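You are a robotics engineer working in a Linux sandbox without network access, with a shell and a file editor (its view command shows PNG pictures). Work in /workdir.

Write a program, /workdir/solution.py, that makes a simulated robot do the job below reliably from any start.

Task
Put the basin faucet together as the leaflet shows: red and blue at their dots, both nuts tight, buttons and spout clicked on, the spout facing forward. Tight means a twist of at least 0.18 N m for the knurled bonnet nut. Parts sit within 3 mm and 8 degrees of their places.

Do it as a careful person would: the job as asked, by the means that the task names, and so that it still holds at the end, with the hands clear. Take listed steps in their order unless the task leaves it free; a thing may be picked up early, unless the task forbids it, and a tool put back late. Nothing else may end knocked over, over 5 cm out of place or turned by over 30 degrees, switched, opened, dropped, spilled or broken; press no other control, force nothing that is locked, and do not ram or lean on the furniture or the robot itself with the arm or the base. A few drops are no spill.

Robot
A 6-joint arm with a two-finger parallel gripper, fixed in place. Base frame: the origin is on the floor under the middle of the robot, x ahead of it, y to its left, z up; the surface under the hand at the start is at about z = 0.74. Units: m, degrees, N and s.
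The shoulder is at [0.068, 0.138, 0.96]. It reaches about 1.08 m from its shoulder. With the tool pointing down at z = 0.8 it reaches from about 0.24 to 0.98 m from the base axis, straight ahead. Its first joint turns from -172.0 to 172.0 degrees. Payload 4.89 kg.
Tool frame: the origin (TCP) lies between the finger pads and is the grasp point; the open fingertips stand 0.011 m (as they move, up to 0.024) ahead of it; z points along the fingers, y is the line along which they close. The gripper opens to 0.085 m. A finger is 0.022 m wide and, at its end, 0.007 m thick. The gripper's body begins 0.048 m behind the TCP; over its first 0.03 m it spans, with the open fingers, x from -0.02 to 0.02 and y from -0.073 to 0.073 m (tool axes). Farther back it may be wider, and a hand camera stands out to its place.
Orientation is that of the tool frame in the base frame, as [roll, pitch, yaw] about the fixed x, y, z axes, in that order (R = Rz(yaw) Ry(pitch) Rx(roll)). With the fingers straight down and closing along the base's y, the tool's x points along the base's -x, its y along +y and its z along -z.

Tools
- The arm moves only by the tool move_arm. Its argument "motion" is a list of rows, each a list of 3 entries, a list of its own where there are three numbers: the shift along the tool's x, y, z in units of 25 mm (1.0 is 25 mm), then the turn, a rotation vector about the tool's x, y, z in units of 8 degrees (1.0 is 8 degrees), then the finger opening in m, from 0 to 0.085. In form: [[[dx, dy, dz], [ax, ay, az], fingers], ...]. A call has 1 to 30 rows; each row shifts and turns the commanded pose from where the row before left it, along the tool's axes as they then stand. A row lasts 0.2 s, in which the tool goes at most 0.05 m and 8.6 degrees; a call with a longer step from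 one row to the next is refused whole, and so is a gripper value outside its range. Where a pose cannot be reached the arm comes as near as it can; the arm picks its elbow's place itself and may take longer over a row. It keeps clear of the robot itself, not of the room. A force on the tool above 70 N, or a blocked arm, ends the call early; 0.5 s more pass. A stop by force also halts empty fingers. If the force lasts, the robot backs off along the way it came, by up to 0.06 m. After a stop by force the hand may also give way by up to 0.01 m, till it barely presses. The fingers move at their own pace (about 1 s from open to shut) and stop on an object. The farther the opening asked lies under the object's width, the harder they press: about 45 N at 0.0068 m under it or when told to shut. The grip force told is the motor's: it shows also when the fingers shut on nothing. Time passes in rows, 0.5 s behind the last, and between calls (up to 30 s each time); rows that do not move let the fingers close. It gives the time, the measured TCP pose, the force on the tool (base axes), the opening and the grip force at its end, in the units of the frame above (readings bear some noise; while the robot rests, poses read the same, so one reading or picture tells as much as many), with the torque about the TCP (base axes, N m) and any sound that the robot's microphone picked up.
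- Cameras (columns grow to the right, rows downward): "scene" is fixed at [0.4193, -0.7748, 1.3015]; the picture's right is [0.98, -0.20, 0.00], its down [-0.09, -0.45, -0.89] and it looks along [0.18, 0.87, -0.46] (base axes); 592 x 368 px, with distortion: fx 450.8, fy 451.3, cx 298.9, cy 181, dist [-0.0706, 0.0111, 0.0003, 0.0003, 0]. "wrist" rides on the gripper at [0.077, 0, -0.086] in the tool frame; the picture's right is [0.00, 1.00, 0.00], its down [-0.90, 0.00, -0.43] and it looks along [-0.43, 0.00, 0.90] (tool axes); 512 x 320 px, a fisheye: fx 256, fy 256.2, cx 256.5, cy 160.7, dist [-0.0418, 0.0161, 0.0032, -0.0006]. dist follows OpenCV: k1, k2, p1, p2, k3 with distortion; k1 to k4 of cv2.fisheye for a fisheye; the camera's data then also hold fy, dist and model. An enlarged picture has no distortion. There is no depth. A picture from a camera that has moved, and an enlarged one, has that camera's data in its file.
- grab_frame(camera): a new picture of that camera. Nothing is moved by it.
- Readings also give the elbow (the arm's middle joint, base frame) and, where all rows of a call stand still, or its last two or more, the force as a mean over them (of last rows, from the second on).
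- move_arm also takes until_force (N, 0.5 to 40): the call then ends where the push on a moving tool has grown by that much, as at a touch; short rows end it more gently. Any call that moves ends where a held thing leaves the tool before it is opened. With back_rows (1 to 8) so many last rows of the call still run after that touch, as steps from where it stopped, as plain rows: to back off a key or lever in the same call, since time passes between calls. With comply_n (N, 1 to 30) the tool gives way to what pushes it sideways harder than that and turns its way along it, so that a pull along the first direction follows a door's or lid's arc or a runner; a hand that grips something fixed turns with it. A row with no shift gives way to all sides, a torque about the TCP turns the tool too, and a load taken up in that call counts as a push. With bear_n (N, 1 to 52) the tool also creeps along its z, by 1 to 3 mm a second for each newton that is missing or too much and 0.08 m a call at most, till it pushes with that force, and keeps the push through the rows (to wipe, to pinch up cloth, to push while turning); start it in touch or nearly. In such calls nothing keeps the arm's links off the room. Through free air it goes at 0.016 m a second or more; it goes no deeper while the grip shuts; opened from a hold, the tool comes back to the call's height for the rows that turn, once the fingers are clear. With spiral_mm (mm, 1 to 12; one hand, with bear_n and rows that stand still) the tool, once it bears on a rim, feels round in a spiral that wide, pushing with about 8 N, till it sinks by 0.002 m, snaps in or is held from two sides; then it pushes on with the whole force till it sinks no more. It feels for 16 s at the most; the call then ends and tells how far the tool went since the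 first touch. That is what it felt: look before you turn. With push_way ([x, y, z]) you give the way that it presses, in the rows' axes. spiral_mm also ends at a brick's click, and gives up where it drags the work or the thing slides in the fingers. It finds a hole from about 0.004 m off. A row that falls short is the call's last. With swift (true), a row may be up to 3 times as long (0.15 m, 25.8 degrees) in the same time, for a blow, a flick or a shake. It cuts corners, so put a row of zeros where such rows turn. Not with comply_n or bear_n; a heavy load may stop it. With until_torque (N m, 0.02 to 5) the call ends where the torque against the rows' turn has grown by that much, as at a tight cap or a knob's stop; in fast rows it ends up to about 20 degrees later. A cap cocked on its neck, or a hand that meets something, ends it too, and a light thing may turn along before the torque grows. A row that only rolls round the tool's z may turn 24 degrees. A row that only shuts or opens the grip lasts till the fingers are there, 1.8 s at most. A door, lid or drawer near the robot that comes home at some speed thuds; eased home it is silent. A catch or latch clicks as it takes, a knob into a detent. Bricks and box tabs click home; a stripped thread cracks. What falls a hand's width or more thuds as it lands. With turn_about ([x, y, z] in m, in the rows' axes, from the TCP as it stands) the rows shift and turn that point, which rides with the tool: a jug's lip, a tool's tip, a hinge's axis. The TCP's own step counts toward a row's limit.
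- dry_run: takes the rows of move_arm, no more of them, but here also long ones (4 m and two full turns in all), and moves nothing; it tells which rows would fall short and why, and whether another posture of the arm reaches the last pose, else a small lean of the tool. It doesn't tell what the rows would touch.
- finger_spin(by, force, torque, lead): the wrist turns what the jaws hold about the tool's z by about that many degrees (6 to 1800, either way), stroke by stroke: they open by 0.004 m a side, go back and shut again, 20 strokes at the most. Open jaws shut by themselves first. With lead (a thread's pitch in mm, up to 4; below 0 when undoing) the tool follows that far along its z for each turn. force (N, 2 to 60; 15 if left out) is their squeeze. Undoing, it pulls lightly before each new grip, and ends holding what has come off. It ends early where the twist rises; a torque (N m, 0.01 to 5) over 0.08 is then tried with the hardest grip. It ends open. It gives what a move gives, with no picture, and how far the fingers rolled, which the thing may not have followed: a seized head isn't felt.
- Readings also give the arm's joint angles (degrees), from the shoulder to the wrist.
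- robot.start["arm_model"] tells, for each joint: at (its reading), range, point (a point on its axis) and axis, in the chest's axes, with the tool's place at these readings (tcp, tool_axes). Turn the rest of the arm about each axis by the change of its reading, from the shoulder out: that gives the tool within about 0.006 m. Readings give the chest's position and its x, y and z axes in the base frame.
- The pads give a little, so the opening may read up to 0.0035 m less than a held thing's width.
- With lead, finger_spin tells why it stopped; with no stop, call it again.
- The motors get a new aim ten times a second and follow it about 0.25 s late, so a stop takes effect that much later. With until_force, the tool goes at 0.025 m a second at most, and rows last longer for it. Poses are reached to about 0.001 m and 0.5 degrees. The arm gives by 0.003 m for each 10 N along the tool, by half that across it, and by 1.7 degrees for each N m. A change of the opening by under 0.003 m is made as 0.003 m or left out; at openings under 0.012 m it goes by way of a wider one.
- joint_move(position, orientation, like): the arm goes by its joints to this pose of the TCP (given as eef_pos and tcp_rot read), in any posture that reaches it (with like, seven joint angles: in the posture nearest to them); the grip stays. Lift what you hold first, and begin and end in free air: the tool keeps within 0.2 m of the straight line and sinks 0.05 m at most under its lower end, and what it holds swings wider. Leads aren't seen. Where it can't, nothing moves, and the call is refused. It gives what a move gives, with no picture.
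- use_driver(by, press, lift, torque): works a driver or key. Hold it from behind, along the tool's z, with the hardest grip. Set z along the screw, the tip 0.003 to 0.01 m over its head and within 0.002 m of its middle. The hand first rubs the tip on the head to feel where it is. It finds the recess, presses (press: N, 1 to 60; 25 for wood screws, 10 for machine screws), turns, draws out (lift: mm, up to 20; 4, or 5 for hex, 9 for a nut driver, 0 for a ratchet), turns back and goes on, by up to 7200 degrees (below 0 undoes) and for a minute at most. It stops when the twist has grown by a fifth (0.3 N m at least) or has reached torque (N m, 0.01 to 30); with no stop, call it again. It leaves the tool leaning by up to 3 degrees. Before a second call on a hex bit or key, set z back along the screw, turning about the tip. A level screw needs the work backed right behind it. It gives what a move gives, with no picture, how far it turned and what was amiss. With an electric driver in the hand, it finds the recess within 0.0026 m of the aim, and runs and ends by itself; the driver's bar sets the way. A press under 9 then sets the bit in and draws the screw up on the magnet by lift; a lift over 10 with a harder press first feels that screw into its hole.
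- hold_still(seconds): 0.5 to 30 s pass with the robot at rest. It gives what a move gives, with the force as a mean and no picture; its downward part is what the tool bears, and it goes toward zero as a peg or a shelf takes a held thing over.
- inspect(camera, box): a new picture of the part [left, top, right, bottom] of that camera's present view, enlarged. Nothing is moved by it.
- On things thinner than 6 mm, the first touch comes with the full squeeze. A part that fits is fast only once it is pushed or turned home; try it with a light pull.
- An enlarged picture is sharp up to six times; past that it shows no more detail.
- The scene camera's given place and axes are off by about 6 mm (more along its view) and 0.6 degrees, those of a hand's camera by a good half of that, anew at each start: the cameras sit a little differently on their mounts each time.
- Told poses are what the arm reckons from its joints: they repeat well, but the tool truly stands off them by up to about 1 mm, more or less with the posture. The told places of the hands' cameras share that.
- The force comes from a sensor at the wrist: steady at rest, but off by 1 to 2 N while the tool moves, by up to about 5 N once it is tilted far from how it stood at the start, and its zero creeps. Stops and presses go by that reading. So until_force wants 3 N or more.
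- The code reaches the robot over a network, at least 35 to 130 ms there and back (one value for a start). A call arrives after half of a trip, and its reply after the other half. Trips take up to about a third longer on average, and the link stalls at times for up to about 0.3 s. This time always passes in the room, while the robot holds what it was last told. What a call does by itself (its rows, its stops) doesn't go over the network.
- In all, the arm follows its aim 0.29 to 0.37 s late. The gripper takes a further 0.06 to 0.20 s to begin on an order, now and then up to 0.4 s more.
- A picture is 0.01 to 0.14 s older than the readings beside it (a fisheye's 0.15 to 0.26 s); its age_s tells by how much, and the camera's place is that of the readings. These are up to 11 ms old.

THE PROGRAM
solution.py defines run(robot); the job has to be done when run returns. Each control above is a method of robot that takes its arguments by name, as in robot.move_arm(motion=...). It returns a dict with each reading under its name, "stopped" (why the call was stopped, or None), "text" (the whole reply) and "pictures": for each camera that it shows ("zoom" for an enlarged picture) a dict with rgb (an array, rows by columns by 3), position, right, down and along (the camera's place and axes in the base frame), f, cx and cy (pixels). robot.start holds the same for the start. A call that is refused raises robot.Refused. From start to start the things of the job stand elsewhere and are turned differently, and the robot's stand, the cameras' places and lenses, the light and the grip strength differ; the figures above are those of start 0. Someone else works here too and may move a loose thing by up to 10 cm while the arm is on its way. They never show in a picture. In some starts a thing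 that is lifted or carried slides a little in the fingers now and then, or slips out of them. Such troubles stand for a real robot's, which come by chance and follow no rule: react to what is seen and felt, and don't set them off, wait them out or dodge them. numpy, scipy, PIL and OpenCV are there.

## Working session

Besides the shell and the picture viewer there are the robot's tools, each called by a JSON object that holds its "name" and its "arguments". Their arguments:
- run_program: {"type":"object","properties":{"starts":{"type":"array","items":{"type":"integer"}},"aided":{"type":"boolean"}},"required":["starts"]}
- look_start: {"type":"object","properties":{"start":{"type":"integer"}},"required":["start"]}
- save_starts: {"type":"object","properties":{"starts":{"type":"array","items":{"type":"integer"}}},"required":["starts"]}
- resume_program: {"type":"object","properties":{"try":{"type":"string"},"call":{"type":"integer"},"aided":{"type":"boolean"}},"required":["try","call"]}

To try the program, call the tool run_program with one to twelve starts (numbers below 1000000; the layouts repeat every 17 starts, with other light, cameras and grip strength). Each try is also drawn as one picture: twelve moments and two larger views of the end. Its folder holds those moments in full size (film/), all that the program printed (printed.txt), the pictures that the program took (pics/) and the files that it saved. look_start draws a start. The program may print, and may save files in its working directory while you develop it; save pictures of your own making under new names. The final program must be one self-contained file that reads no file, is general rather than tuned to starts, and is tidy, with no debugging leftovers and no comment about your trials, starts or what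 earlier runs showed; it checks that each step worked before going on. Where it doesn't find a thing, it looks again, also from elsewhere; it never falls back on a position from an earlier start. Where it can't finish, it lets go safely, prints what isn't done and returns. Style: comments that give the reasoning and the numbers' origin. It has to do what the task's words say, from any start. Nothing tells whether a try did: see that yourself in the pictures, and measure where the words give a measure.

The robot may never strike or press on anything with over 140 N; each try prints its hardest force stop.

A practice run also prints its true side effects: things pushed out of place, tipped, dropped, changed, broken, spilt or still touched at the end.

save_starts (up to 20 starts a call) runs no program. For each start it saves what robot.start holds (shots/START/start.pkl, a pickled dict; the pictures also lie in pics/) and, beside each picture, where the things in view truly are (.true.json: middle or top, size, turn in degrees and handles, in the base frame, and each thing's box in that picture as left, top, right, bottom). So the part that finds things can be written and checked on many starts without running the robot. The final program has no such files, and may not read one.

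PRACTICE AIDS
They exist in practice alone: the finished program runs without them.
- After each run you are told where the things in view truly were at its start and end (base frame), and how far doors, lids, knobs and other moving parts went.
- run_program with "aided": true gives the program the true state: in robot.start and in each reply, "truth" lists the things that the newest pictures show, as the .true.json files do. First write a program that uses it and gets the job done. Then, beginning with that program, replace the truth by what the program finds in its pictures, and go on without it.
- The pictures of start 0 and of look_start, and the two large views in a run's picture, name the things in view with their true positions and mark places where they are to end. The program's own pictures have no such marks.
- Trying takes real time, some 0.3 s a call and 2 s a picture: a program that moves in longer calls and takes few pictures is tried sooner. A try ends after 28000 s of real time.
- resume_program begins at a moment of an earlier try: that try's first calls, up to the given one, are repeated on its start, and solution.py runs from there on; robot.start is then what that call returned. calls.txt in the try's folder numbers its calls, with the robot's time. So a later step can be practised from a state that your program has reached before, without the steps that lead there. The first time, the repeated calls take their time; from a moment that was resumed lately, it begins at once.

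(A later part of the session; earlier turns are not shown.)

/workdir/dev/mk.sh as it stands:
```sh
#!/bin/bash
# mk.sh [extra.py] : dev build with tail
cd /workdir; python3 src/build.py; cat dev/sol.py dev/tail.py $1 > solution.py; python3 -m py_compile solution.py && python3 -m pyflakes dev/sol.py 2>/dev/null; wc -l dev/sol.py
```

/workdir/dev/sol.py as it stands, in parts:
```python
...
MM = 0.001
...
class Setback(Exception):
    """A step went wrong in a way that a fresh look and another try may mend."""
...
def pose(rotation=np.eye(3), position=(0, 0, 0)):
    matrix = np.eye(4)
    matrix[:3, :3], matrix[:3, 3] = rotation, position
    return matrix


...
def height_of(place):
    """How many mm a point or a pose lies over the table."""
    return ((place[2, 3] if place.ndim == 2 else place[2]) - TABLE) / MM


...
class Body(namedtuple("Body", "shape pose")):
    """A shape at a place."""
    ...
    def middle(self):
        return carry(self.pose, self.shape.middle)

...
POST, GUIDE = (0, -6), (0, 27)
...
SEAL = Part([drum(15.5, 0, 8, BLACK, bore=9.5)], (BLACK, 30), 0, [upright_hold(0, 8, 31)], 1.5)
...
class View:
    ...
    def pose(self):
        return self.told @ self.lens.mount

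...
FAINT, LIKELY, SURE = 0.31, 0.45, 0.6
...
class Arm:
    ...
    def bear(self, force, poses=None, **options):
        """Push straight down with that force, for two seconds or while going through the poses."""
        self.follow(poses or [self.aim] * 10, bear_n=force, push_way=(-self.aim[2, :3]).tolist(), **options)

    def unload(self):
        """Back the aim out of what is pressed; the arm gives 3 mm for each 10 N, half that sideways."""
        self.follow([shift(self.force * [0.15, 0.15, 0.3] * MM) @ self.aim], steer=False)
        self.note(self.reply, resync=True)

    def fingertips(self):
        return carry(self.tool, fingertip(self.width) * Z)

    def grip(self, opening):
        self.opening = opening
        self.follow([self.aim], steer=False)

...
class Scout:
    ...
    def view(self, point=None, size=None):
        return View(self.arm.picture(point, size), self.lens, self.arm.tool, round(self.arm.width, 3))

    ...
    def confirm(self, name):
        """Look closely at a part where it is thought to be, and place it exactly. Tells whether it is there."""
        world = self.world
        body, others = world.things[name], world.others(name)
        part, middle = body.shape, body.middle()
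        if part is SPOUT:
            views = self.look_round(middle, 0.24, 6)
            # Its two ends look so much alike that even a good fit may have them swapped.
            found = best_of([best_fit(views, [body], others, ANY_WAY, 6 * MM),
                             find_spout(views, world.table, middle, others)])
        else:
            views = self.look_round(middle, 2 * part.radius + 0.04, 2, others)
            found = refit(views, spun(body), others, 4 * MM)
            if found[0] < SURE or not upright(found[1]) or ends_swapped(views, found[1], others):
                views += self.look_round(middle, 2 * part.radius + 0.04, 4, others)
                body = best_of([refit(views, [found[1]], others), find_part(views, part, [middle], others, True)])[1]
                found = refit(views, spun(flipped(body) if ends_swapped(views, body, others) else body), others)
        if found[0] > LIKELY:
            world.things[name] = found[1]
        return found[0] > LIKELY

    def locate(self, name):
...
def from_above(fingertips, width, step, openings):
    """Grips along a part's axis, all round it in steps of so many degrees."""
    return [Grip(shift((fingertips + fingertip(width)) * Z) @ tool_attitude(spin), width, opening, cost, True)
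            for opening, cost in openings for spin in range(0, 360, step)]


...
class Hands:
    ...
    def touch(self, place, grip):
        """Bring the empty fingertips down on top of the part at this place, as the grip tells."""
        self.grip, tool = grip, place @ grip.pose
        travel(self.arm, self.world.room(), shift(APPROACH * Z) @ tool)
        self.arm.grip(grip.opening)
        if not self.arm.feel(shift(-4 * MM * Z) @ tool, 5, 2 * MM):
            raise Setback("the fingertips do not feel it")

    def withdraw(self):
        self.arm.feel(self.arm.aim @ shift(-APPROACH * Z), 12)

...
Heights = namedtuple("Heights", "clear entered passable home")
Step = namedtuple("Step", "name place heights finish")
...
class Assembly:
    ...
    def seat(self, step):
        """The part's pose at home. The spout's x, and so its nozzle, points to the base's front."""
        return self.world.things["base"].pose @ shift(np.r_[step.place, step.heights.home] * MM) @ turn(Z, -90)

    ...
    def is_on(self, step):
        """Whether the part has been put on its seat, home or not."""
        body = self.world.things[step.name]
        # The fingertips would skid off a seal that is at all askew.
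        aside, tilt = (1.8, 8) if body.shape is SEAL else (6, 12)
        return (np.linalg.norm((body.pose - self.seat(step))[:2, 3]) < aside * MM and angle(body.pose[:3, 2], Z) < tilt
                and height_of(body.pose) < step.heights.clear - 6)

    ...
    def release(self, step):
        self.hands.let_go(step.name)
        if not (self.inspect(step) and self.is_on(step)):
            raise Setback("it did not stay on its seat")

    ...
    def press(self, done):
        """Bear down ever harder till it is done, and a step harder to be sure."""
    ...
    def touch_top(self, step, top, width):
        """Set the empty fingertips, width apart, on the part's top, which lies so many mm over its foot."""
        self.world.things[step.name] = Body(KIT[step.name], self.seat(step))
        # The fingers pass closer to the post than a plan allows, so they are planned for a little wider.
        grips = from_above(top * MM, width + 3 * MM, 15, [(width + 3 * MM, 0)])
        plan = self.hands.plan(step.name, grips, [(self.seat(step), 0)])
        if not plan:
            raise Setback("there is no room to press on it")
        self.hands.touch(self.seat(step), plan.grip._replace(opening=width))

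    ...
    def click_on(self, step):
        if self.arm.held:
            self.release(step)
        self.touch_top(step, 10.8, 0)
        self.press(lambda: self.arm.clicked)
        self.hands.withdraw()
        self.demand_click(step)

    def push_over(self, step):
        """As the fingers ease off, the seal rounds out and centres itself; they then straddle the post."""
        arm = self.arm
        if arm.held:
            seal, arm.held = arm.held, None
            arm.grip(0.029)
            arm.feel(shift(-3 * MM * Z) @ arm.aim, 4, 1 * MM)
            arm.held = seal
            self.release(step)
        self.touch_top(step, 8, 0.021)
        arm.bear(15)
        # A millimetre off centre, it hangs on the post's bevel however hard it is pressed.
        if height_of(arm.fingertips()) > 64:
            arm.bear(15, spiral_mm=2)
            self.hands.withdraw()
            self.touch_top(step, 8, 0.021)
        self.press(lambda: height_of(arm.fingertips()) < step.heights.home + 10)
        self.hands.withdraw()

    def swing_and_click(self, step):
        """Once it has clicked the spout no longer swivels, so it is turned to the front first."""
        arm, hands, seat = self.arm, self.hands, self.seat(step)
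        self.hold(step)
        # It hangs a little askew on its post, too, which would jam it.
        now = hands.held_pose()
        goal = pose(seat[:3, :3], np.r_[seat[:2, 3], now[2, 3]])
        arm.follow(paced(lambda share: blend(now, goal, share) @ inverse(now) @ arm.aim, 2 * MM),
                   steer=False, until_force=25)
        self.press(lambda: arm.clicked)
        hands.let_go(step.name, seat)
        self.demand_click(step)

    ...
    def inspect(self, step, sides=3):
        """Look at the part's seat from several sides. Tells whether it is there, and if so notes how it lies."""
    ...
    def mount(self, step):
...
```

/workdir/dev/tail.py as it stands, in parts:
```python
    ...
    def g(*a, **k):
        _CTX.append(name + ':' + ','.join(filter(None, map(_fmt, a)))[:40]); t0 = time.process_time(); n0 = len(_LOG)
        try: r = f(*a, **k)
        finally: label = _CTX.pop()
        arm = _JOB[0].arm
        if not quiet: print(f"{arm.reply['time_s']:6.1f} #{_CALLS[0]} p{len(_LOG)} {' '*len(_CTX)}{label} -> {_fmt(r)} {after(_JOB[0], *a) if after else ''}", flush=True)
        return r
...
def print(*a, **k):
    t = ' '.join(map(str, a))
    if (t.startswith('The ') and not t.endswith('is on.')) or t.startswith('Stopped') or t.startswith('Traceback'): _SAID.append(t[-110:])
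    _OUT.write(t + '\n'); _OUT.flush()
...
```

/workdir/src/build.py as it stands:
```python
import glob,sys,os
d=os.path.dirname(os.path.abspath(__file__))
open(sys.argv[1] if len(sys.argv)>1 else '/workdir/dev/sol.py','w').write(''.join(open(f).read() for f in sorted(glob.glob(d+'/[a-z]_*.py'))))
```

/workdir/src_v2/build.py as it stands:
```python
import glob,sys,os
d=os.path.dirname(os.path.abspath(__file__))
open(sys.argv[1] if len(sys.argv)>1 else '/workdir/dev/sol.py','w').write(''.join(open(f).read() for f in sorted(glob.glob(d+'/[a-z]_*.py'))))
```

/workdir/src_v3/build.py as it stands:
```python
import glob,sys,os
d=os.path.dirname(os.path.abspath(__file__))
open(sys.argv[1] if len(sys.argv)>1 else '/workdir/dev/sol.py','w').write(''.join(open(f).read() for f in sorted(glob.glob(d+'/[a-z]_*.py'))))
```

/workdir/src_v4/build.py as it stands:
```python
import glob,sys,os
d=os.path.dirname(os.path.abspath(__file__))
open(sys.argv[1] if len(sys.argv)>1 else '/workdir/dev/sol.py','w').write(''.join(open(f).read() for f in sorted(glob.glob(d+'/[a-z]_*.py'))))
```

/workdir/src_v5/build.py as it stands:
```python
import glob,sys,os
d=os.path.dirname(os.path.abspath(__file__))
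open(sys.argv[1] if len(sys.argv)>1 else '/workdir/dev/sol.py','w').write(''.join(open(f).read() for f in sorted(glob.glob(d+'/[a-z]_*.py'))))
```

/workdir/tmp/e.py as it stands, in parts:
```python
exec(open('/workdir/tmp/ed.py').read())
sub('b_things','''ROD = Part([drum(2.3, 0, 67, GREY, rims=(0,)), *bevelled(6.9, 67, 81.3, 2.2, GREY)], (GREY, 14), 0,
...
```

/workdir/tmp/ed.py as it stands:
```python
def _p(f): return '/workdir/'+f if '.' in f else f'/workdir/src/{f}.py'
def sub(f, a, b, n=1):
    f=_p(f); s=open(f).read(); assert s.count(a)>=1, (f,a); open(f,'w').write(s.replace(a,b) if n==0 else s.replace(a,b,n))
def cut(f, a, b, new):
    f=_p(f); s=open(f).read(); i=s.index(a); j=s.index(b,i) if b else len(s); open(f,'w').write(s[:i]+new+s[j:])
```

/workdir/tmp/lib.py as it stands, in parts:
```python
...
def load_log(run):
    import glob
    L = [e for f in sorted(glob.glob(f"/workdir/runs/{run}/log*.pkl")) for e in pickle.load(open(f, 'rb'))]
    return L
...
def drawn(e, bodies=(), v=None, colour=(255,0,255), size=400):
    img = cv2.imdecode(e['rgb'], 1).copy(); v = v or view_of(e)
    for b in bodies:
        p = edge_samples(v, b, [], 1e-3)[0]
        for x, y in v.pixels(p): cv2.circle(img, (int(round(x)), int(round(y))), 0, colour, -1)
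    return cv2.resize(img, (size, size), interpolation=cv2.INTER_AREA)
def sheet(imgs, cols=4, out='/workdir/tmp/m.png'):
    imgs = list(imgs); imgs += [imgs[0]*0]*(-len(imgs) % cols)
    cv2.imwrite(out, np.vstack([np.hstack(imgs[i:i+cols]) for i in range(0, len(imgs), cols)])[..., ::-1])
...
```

View /workdir/tmp/m.png

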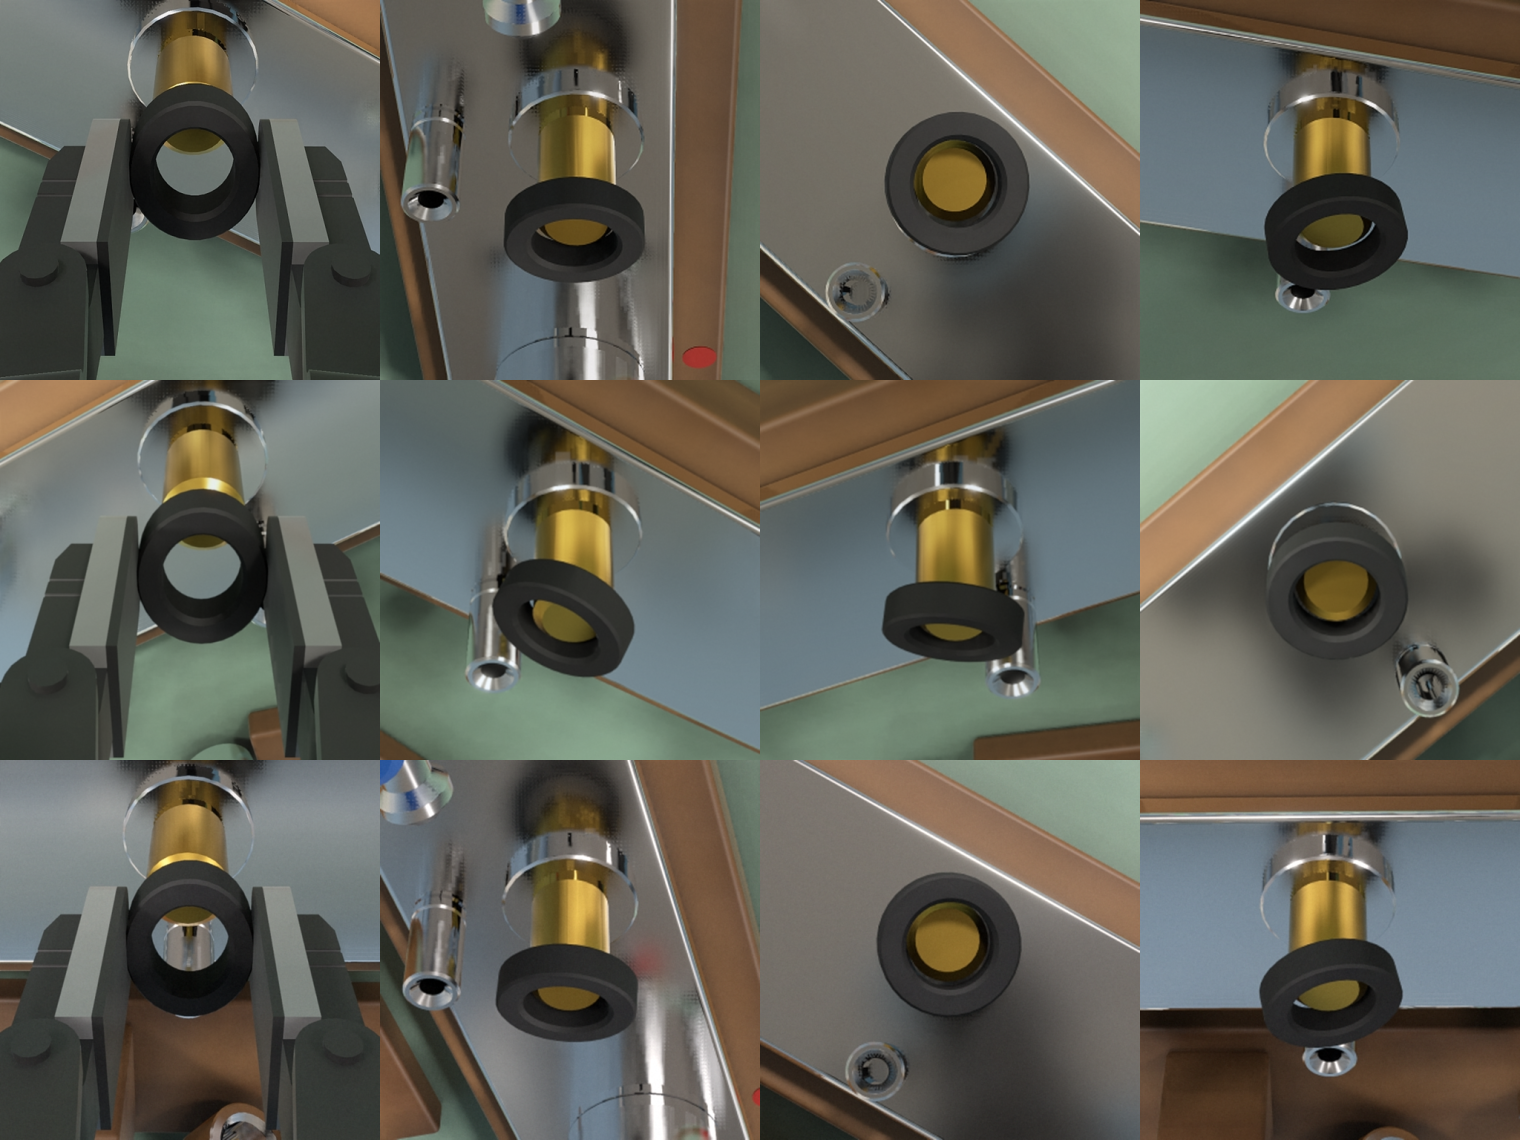

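```bash
cd /workdir; dev/tr 048_start273 seal spout | grep -v "plan:.*-> $\|feel:12\|fit refit" | cut -c1-135 | sed -n '17,200p' | grep -v "fit check\|fit close" | head -60; for r in 272 279 280 281 282 283 284 285 287; do dev/tr 048_start$r seal spout | grep "fit inspect" | tail -2 | cut -c14-20 | tr '\n' ' '; done
```

```text
 fit inspect (0.785,<seal [554.2 595.43 61.38] up0.99 yaw-102 err[ 0.2 0.4 -0.6]>)
 fit inspect (0.778,<seal [554.2 595.29 61.69] up0.98 yaw-103 err[ 0.2 0.3 -0.3]>)
1443.0 #614 p150 inspect:seal -> True [-0.15 -0.27 22.92 8.02 -0.55 0.14]
1443.0 #614 p150 plan:seal -> Plan(0.76 w0.049 work [ 0. 0. 24.82] z[ 0. 0. -1.]) 
1467.1 #618 p151 feel:7 -> False tip 61.3 F[-0.3 -0.6 0.6] w0.0487 g0.2 
1468.5 #619 p151 close_on:seal -> [-0.05 0. 25.78] axis[ 0. 0. -57.3] <seal [553.81 595.33 61.33] up0.99 yaw-102 err[-0.2 0.3 -0.7]>
 !! move_arm None stopped in row 3: the held thing left the tool
The seal: it slipped out of the fingers.
 fit inspect (0.742,<seal [553.43 595.08 61.35] up0.98 yaw-103 err[-0.6 -0.9 -0.6]>)
 fit inspect (0.773,<seal [553.48 595.17 61.09] up0.98 yaw-104 err[-0.5 -0.8 -0.9]>)
1489.7 #632 p154 inspect:seal -> True [ 0.22 -0.59 22.69 12.81 0.2 -1.4 ]
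1489.7 #632 p154 plan:seal -> Plan(1.85 w0.049 other [ 0. 0. 24.82] z[ 0. 0. -1.]) 
1506.2 #636 p155 feel:7 -> False tip 59.4 F[-0.9 -0.2 1. ] w0.0491 g0.0 
1508.6 #637 p155 close_on:seal -> [ 0.21 0. 24.05] axis[ 0. 0. -57.3] <seal [553.48 595.04 61.1 ] up0.97 yaw-104 err[-0.5 -1. -0.9]>
 !! move_arm None stopped in row 4: the held thing left the tool
The seal: it slipped out of the fingers.
 fit inspect (0.502,<seal [554.5 594.94 38.28] up1.00 yaw-102 err[ 9.5 -3.1 -13.7]>)
 fit inspect (0.513,<seal [554.19 594.31 38.75] up0.82 yaw-107 err[ 9.2 -3.7 -13.2]>)
1529.6 #650 p158 inspect:seal -> True [-1.33 -1.13 0.99 -8.63 34.16 -1.5 ]
The seal: there is no way to take hold of it.
 fit inspect (0.598,<seal [554.46 594.95 38.77] up1.00 yaw-102 err[ 9.5 -3. -13.2]>)
 fit inspect (0.593,<seal [554.55 594.85 39.6 ] up1.00 yaw-102 err[ 9.5 -3.2 -12.4]>)
1571.7 #659 p161 inspect:seal -> True [ 0.08 -0.46 0.27 0.26 2.07 0.15]
1571.7 #659 p161 plan:seal -> Plan(1.58 w0.024 work [ 0. 0. 31.84] z[ 0. 0. -1.]) 
1587.3 #662 p161 feel:5,0.002 -> True tip 65.7 F[ 0.4 -0.5 0.5] w0.0212 g0.1 
1590.0 #663 p161 bear:15 -> tip 35.2 F[-2.3 -3. 14.9] w0.0212 g0.5 
1592.8 #664 p161 bear:12 -> tip 35.2 F[-1.7 -2.4 11.1] w0.0212 g0.0 
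1595.5 #665 p161 bear:19 -> tip 35.2 F[-3.4 -3.6 18.8] w0.0212 g1.0 
 fit inspect (0.544,<seal [554.28 595.11 38.35] up1.00 yaw-102 err[ 9.3 -2.9 -13.7]>)
 fit inspect (0.542,<seal [554.27 595.13 38.54] up1.00 yaw-102 err[ 9.3 -2.9 -13.5]>)
1612.8 #676 p164 inspect:seal,3 -> True [ 0.11 -0.65 -0.15 0.31 -0.08 -0.01]
The seal is on.
==== spout #676 cpu 326
(0.847, (0.844, (0.834, (0.832, (0.853, (0.792, (0.838, (0.834, (0.86,< (0.765, (0.895, (0.893, (0.862, (0.832, (0.864, (0.856, (0.877, (0.777, 
```

```bash
cd /workdir; cat > tmp/t1.py <<'E'
exec(open('/workdir/tmp/lib.py').read())
I=[]
L = load_log('048_start273'); I+=[drawn(L[i],size=300) for i in (155,156,157,158,161)]; del L
L = load_log('048_start275'); print([(i,e['ctx'][-1][:7]) for i,e in enumerate(L) if i>130 and e['ctx']]); I+=[drawn(L[i],size=300) for i in (139,140,141,152,153)]; del L
L = load_log('048_start276'); print([(i,e['ctx'][-1][:7]) for i,e in enumerate(L) if 150>i>116 and e['ctx']]); I+=[drawn(L[i],size=300) for i in (125,126,127,129,130)]; del L
sheet(I,5)
E
python3 tmp/t1.py
```

```text
[(131, 'inspect'), (132, 'inspect'), (133, 'inspect'), (134, 'close_o'), (135, 'inspect'), (136, 'inspect'), (137, 'inspect'), (138, 'close_o'), (139, 'inspect'), (140, 'inspect'), (141, 'inspect'), (142, 'inspect'), (143, 'inspect'), (144, 'inspect'), (145, 'inspect'), (146, 'inspect'), (147, 'inspect'), (148, 'inspect'), (149, 'inspect'), (150, 'inspect'), (151, 'inspect'), (152, 'inspect'), (153, 'inspect'), (154, 'confirm'), (155, 'confirm'), (156, 'confirm'), (157, 'confirm'), (158, 'confirm'), (159, 'confirm'), (165, 'confirm'), (166, 'confirm'), (167, 'confirm'), (168, 'confirm'), (169, 'confirm'), (170, 'confirm'), (183, 'confirm'), (184, 'confirm'), (185, 'confirm'), (186, 'confirm'), (187, 'confirm'),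 (188, 'confirm'), (194, 'confirm'), (195, 'confirm'), (196, 'confirm'), (197, 'confirm'), (198, 'confirm'), (199, 'confirm')]
[(117, 'inspect'), (118, 'inspect'), (119, 'inspect'), (120, 'close_o'), (121, 'inspect'), (122, 'inspect'), (123, 'inspect'), (124, 'close_o'), (125, 'inspect'), (126, 'inspect'), (127, 'inspect'), (128, 'confirm'), (129, 'confirm'), (130, 'confirm'), (131, 'confirm'), (132, 'confirm'), (133, 'confirm'), (139, 'confirm'), (140, 'confirm'), (141, 'confirm'), (142, 'confirm'), (143, 'confirm'), (144, 'confirm')]
```

View /workdir/tmp/m.png

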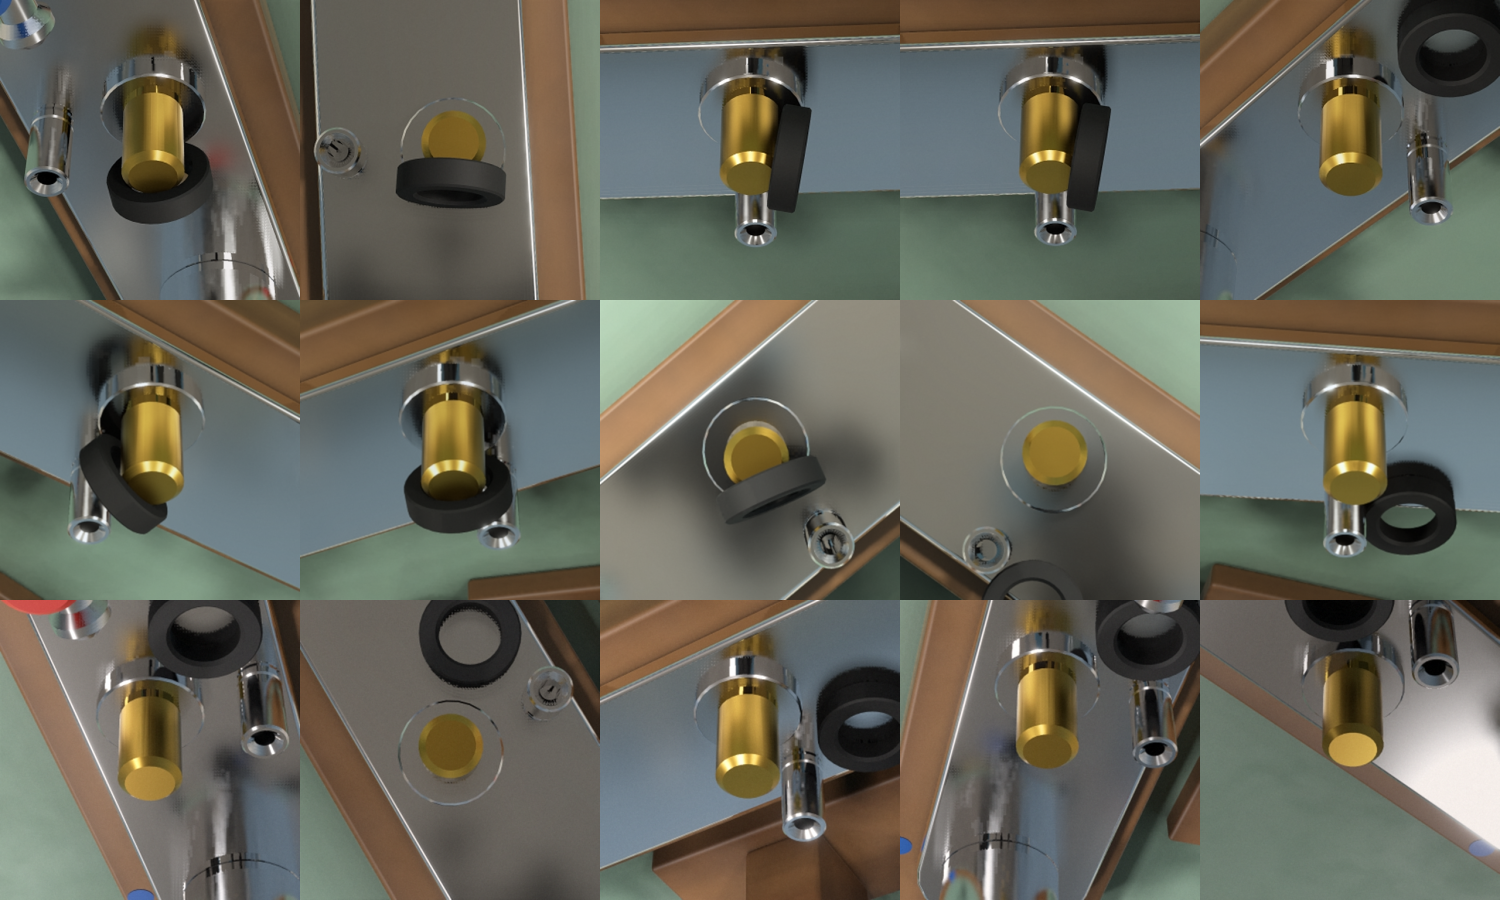

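```bash
cd /workdir; cat > tmp/x.py <<'E'
_STATE='/workdir/runs/048_start275/state_seal.pkl'
def _HOOK(j):
    arm, hands = j.arm, j.hands
    step = Step("seal", POST, Heights(72, 62, 36.5, 34.5), j.push_over)
    j.inspect(step)
    b = j.world.things['seal']; up = b.pose[:3, 2]; seat = j.seat(step)
    grips = from_above(8 * MM, 0.024, 15, [(0.024, 0)])
    grips = sorted((g._replace(cost=10 * abs((seat @ g.pose)[:3, 0] @ up)) for g in grips), key=lambda g: g.cost)
    j.world.things['seal'] = Body(SEAL, seat)
    plan = hands.plan('seal', grips, [(seat, 0)])
    print('up in tool', up @ (seat @ plan.grip.pose)[:3, :3])
    hands.touch(seat, plan.grip._replace(opening=0.021))
    j.scout.view(b.middle(), 0.06)
    arm.bear(10, spiral_mm=3); print(arm.reply['text'][:400])
    j.scout.view(b.middle(), 0.06)
    hands.withdraw()
    j.inspect(step)
E
dev/mk.sh tmp/x.py
```

```text
2045 dev/sol.py
```

{"name": "resume_program", "arguments": {"try": "048_start275", "call": 544, "aided": true}}

```text
start 275: the program ran to its end; ended at 1392 s after 27 calls; force stops 0; side effects: none; picture: runs/049_start275/film.png
truly, at the start (base frame, m): red valve cartridge middle [0.745, 0.754, 0.77], turned -76.0 degrees; chrome valve cover middle [0.156, 0.887, 0.76], turned -6.0 degrees; cross handle middle [-0.045, 0.652, 0.748], turned 48.0 degrees; blue valve cartridge middle [0.075, 0.678, 0.77], turned -164.0 degrees; chrome valve cover middle [0.77, 0.561, 0.76], turned 124.0 degrees; cross handle middle [0.613, 0.856, 0.748], turned -131.0 degrees; black spout seal middle [0.301, 0.546, 0.744], turned 60.0 degrees; drain lift rod middle [0.343, 0.863, 0.793], turned -20.0 degrees; knurled bonnet nut middle [0.154, 0.496, 0.748], turned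 156.0 degrees; red index button middle [0.183, 0.668, 0.746], turned 133.0 degrees; knurled bonnet nut middle [0.625, 0.493, 0.748], turned 72.0 degrees; blue index button middle [0.678, 0.657, 0.746], turned -66.0 degrees; faucet spout middle [0.465, 0.803, 0.779], turned -98.0 degrees
truly, at the end (base frame, m): chrome valve cover middle [0.548, 0.665, 0.79], turned -41.0 degrees; cross handle middle [0.548, 0.665, 0.821], turned -4.0 degrees; chrome valve cover middle [0.349, 0.682, 0.79], turned 149.0 degrees; cross handle middle [0.348, 0.682, 0.821], turned -95.0 degrees; black spout seal middle [0.449, 0.669, 0.799], turned 56.0 degrees; drain lift rod middle [0.343, 0.863, 0.793], turned -20.0 degrees; red index button middle [0.348, 0.682, 0.835], turned 128.0 degrees; blue index button middle [0.548, 0.665, 0.835], turned -71.0 degrees; faucet spout middle [0.465, 0.803, 0.779], turned -98.0 degrees; spout rest middle [0.422, 0.834, 0.768], turned -20.0 degrees

END mounted 10 t 1391.7 calls 541 pics 8 cpu 15
```

```bash
cd /workdir; cat > dev/last <<'E'
#!/bin/bash
d=$(ls -d /workdir/runs/* | tail -1); cat $d/trace.txt | sed 's/in row [0-9]*: the force on the tool chang.*//; s/; the commanded pose is now the measured one//' | grep -v "unload:\|fit \|plan:\|feel:12" | tr -s ' ' | cut -c1-${1:-160}
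E
chmod +x dev/last; dev/last 250
```

```text
1353.2 #523 p3 inspect:seal -> True [ -0.4 -0.08 21. -15.86 -22.67 -1.86]
up in tool [-0.07 -0.46 -0.89]
1367.2 #526 p3 feel:5,0.002 -> True tip 65.1 F[-0.8 -0.2 0.6] w0.0209 g0.1 
 !! move_arm None stopped in row 10: it sank and bears again, or is held from two sides
1373.8 #529 p4 bear:10 -> tip 59.4 F[-0.3 -0.2 1.3] w0.0211 g1.6 in row 10: it sank and bears again, or is 
time_s: 1373.8
eef_pos: [0.4471, 0.6666, 0.8234]
tcp_rot: [180.0, -0.8, -49.5]
ft_force: [-0.3, -0.2, 1.3]
mean force: [-1.36, -0.55, 8.5]
wrist_torque: [-0.01, 0.03, -0.01]
grip_width: 0.0211
finger_force: 1.6
joint angles: [50.1, 47.5, 0.0, 70.2, 117.4, 90.8, -80.4]
elbow: [0.2552, 0.2449, 1.247]
joints allow a turn about the tool's z of: [250.0, -90.0]
the tool went since the first touch: [-0.0
1391.7 #541 p8 inspect:seal -> True [ 0.06 0.36 20.51 -22.17 -26.97 -2.97]
```

```bash
cd /workdir; sed -i 's/_replace(opening=0.021)/_replace(opening=0.012)/; s/; print(arm.reply\[.text.\]\[:400\])//' tmp/x.py; dev/mk.sh tmp/x.py
```

```text
2045 dev/sol.py
```

{"name": "resume_program", "arguments": {"try": "048_start275", "call": 544, "aided": true}}

```text
start 275: the program ran to its end; ended at 1403 s after 27 calls; force stops 0; side effects: none; picture: runs/050_start275/film.png
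truly, at the start (base frame, m): red valve cartridge middle [0.745, 0.754, 0.77], turned -76.0 degrees; chrome valve cover middle [0.156, 0.887, 0.76], turned -6.0 degrees; cross handle middle [-0.045, 0.652, 0.748], turned 48.0 degrees; blue valve cartridge middle [0.075, 0.678, 0.77], turned -164.0 degrees; chrome valve cover middle [0.77, 0.561, 0.76], turned 124.0 degrees; cross handle middle [0.613, 0.856, 0.748], turned -131.0 degrees; black spout seal middle [0.301, 0.546, 0.744], turned 60.0 degrees; drain lift rod middle [0.343, 0.863, 0.793], turned -20.0 degrees; knurled bonnet nut middle [0.154, 0.496, 0.748], turned 156.0 degrees; red index button middle [0.183, 0.668, 0.746], turned 133.0 degrees; knurled bonnet nut middle [0.625, 0.493, 0.748], turned 72.0 degrees; blue index button middle [0.678, 0.657, 0.746], turned -66.0 degrees; faucet spout middle [0.465, 0.803, 0.779], turned -98.0 degrees
truly, at the end (base frame, m): chrome valve cover middle [0.548, 0.665, 0.79], turned -41.0 degrees; cross handle middle [0.548, 0.665, 0.821], turned -4.0 degrees; chrome valve cover middle [0.349, 0.682, 0.79], turned 149.0 degrees; cross handle middle [0.348, 0.682, 0.821], turned -95.0 degrees; black spout seal middle [0.448, 0.667, 0.797], turned 56.0 degrees; drain lift rod middle [0.343, 0.863, 0.793], turned -20.0 degrees; red index button middle [0.348, 0.682, 0.835], turned 128.0 degrees; blue index button middle [0.548, 0.665, 0.835], turned -71.0 degrees; faucet spout middle [0.465, 0.803, 0.779], turned -98.0 degrees; spout rest middle [0.422, 0.834, 0.768], turned -20.0 degrees

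END mounted 10 t 1403.0 calls 541 pics 8 cpu 13
```

```bash
cd /workdir; dev/last
```

```text
1353.1 #523 p3 inspect:seal -> True [ -0.75 0.21 20.94 -14.4 -21.01 -0.53]
up in tool [-0.08 -0.42 -0.9 ]
1366.5 #526 p3 feel:5,0.002 -> True tip 69.7 F[-0.3 0.2 0.7] w0.0116 g0.9 
1385.1 #529 p4 bear:10 -> tip 61.0 F[-5.8 0. 8.6] w0.0125 g1.4 
1403.0 #541 p8 inspect:seal -> True [ 0.17 0.35 17.04 1.44 -0.36 -0.24]
```

```bash
cd /workdir; cat > tmp/e1.py <<'E'
exec(open('/workdir/tmp/ed.py').read())
cut('i_job','''    def push_over(self, step):''','''    def swing_and_click''','''    def push_over(self, step):
        """Let go on the post's tip, 60 mm up, the seal rounds out but may hang askew.

        Fingertips 12 mm apart can't skid off it; they level it and push it flush
        with the tip. Then they straddle the post and push it the rest of the way.
        """
        arm, top = self.arm, step.heights.home + 8
        if arm.held:
            self.release(step)
        if height_of(self.world.things[step.name].middle()) > 56:
            self.touch_top(step, 62.5, 0.012)
            arm.bear(15)
            # A millimetre off centre, it hangs on the post's bevel however hard it is pressed.
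            if height_of(arm.fingertips()) > 63.5:
                arm.bear(15, spiral_mm=3)
            arm.unload()
            self.hands.withdraw()
        self.touch_top(step, top, 0.021)
        self.press(lambda: height_of(arm.fingertips()) < top + 2)
        if height_of(arm.fingertips()) < top - 4:
            raise Setback("it is not under the fingertips")
        self.hands.withdraw()

''')
sub('i_job','''        """Set the empty fingertips, width apart, on the part's top, which lies so many mm over its foot."""''',
'''        """Set the empty fingertips, width apart, on the part's top, which lies at least so many mm over the table."""''')
sub('i_job','from_above(top * MM, width','from_above((top - step.heights.home) * MM, width')
sub('i_job','self.touch_top(step, 10.8, 0)','self.touch_top(step, step.heights.home + 10.8, 0)')
sub('i_job','''        # The fingertips would skid off a seal that is at all askew.
        aside, tilt = (1.8, 8) if body.shape is SEAL else (6, 12)''','''        # The seal swivels on the post's tip as on a ball.
        aside, tilt = (4, 40) if body.shape is SEAL else (6, 12)''')
sub('i_job','''        if found[0] > LIKELY:
            world.things[step.name] = found[1]
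        return found[0] > LIKELY
''','''        # The bare collar round the post is as wide as the seal and may pass for it with a quality of up to 0.6.
        there = found[0] > (0.65 if part is SEAL else LIKELY)
        if there:
            world.things[step.name] = found[1]
        return there
''')
E
python3 tmp/e1.py; grep -h "fit inspect (0....,<seal" runs/0{39,42,45,48}*/trace.txt | awk '{print substr($3,2,4)}' | paste - - | awk '{print ($1>$2)?$1:$2}' | sort | uniq -c | tr -s ' \n' ' '
cat > tmp/x.py <<'E'
_STATE='/workdir/runs/048_start275/state_seal.pkl'
def _HOOK(j):
    step = Step("seal", POST, Heights(72, 62, 36.5, 34.5), j.push_over)
    j.world.things['seal'] = Body(SEAL, j.seat(step))
    j.mount(step)
E
dev/mk.sh tmp/x.py
```

```text
 1 0.41 1 0.54 2 0.58 2 0.59 1 0.60 1 0.69 1 0.71 2 0.72 1 0.73 3 0.74 3 0.76 3 0.77 1 0.78 6 0.79 3 0.80 3 0.81 5 0.82 7 0.83 3 0.84 4 0.85 4 0.86 7 0.87 1 0.88 1 0.89 1 0.90 1 0.92 2051 dev/sol.py
```

{"name": "resume_program", "arguments": {"try": "048_start275", "call": 544, "aided": true}}

```text
start 275: the program ran to its end; ended at 1470 s after 52 calls; force stops 0; side effects: none; picture: runs/051_start275/film.png
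truly, at the start (base frame, m): red valve cartridge middle [0.745, 0.754, 0.77], turned -76.0 degrees; chrome valve cover middle [0.156, 0.887, 0.76], turned -6.0 degrees; cross handle middle [-0.045, 0.652, 0.748], turned 48.0 degrees; blue valve cartridge middle [0.075, 0.678, 0.77], turned -164.0 degrees; chrome valve cover middle [0.77, 0.561, 0.76], turned 124.0 degrees; cross handle middle [0.613, 0.856, 0.748], turned -131.0 degrees; black spout seal middle [0.301, 0.546, 0.744], turned 60.0 degrees; drain lift rod middle [0.343, 0.863, 0.793], turned -20.0 degrees; knurled bonnet nut middle [0.154, 0.496, 0.748], turned 156.0 degrees; red index button middle [0.183, 0.668, 0.746], turned 133.0 degrees; knurled bonnet nut middle [0.625, 0.493, 0.748], turned 72.0 degrees; blue index button middle [0.678, 0.657, 0.746], turned -66.0 degrees; faucet spout middle [0.465, 0.803, 0.779], turned -98.0 degrees
truly, at the end (base frame, m): chrome valve cover middle [0.548, 0.665, 0.79], turned -41.0 degrees; cross handle middle [0.548, 0.665, 0.821], turned -4.0 degrees; chrome valve cover middle [0.349, 0.682, 0.79], turned 149.0 degrees; cross handle middle [0.348, 0.682, 0.821], turned -95.0 degrees; black spout seal middle [0.448, 0.667, 0.779], turned 56.0 degrees; drain lift rod middle [0.343, 0.863, 0.793], turned -20.0 degrees; red index button middle [0.348, 0.682, 0.835], turned 128.0 degrees; blue index button middle [0.548, 0.665, 0.835], turned -71.0 degrees; faucet spout middle [0.465, 0.803, 0.779], turned -98.0 degrees; spout rest middle [0.422, 0.834, 0.768], turned -20.0 degrees; leaflet middle [0.575, 1.035, 0.873], turned -4.0 degrees
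The seal: the fingers are slipping off it.
END mounted 11 t 1469.8 calls 566 pics 9 cpu 27
```

```bash
cd /workdir; dev/last
```

```text
==== seal #514 cpu 0
1353.2 #523 p3 inspect:seal -> True [ -0.62 0.15 20.6 -15.93 -19.21 1.44]
1370.4 #526 p3 feel:5,0.002 -> True tip 69.9 F[0. 0.4 1.6] w0.0116 g0.2 
1373.1 #527 p3 bear:15 -> tip 69.2 F[-4.5 -4. 15. ] w0.0125 g3.0 
 !! move_arm None stopped in row 10: it sank and bears again, or is held from two sides
1383.6 #528 p3 bear:15 -> tip 62.0 F[-0.3 0.2 1.6] w0.0116 g0.0 in row 10: it sank and bears again, or is 
1397.2 #533 p3 feel:5,0.002 -> True tip 61.7 F[-0.1 0. 1.3] w0.0209 g0.1 
1399.9 #534 p3 bear:12 -> tip 61.2 F[-1.8 -1.9 11.8] w0.0209 g1.1 
1402.6 #535 p3 bear:19 -> tip 51.2 F[-2.7 -3. 14.6] w0.0211 g2.3 
1405.3 #536 p3 bear:26 -> tip 43.8 F[-4.8 -5.6 25. ] w0.022 g5.1 
1408.0 #537 p3 bear:33 -> tip 43.8 F[-5.4 -6.7 32.9] w0.0224 g6.2 
The seal: the fingers are slipping off it.
 !! move_arm None stopped in row 1: the held thing left the tool
1427.6 #550 p6 inspect:seal -> True [-0.48 0.55 -0.62 0.1 -0.34 0.24]
1445.5 #553 p6 feel:5,0.002 -> True tip 43.7 F[0.2 0.5 1.2] w0.0216 g0.2 
1448.2 #554 p6 bear:12 -> tip 43.7 F[-2. -2.5 12.8] w0.0216 g0.9 
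1450.9 #555 p6 bear:19 -> tip 43.7 F[-3.2 -4. 18.7] w0.022 g1.1 
1469.8 #566 p9 inspect:seal,3 -> True [ 0.18 -0.02 -0.15 -0.26 -0.74 -0.47]
The seal is on.
```

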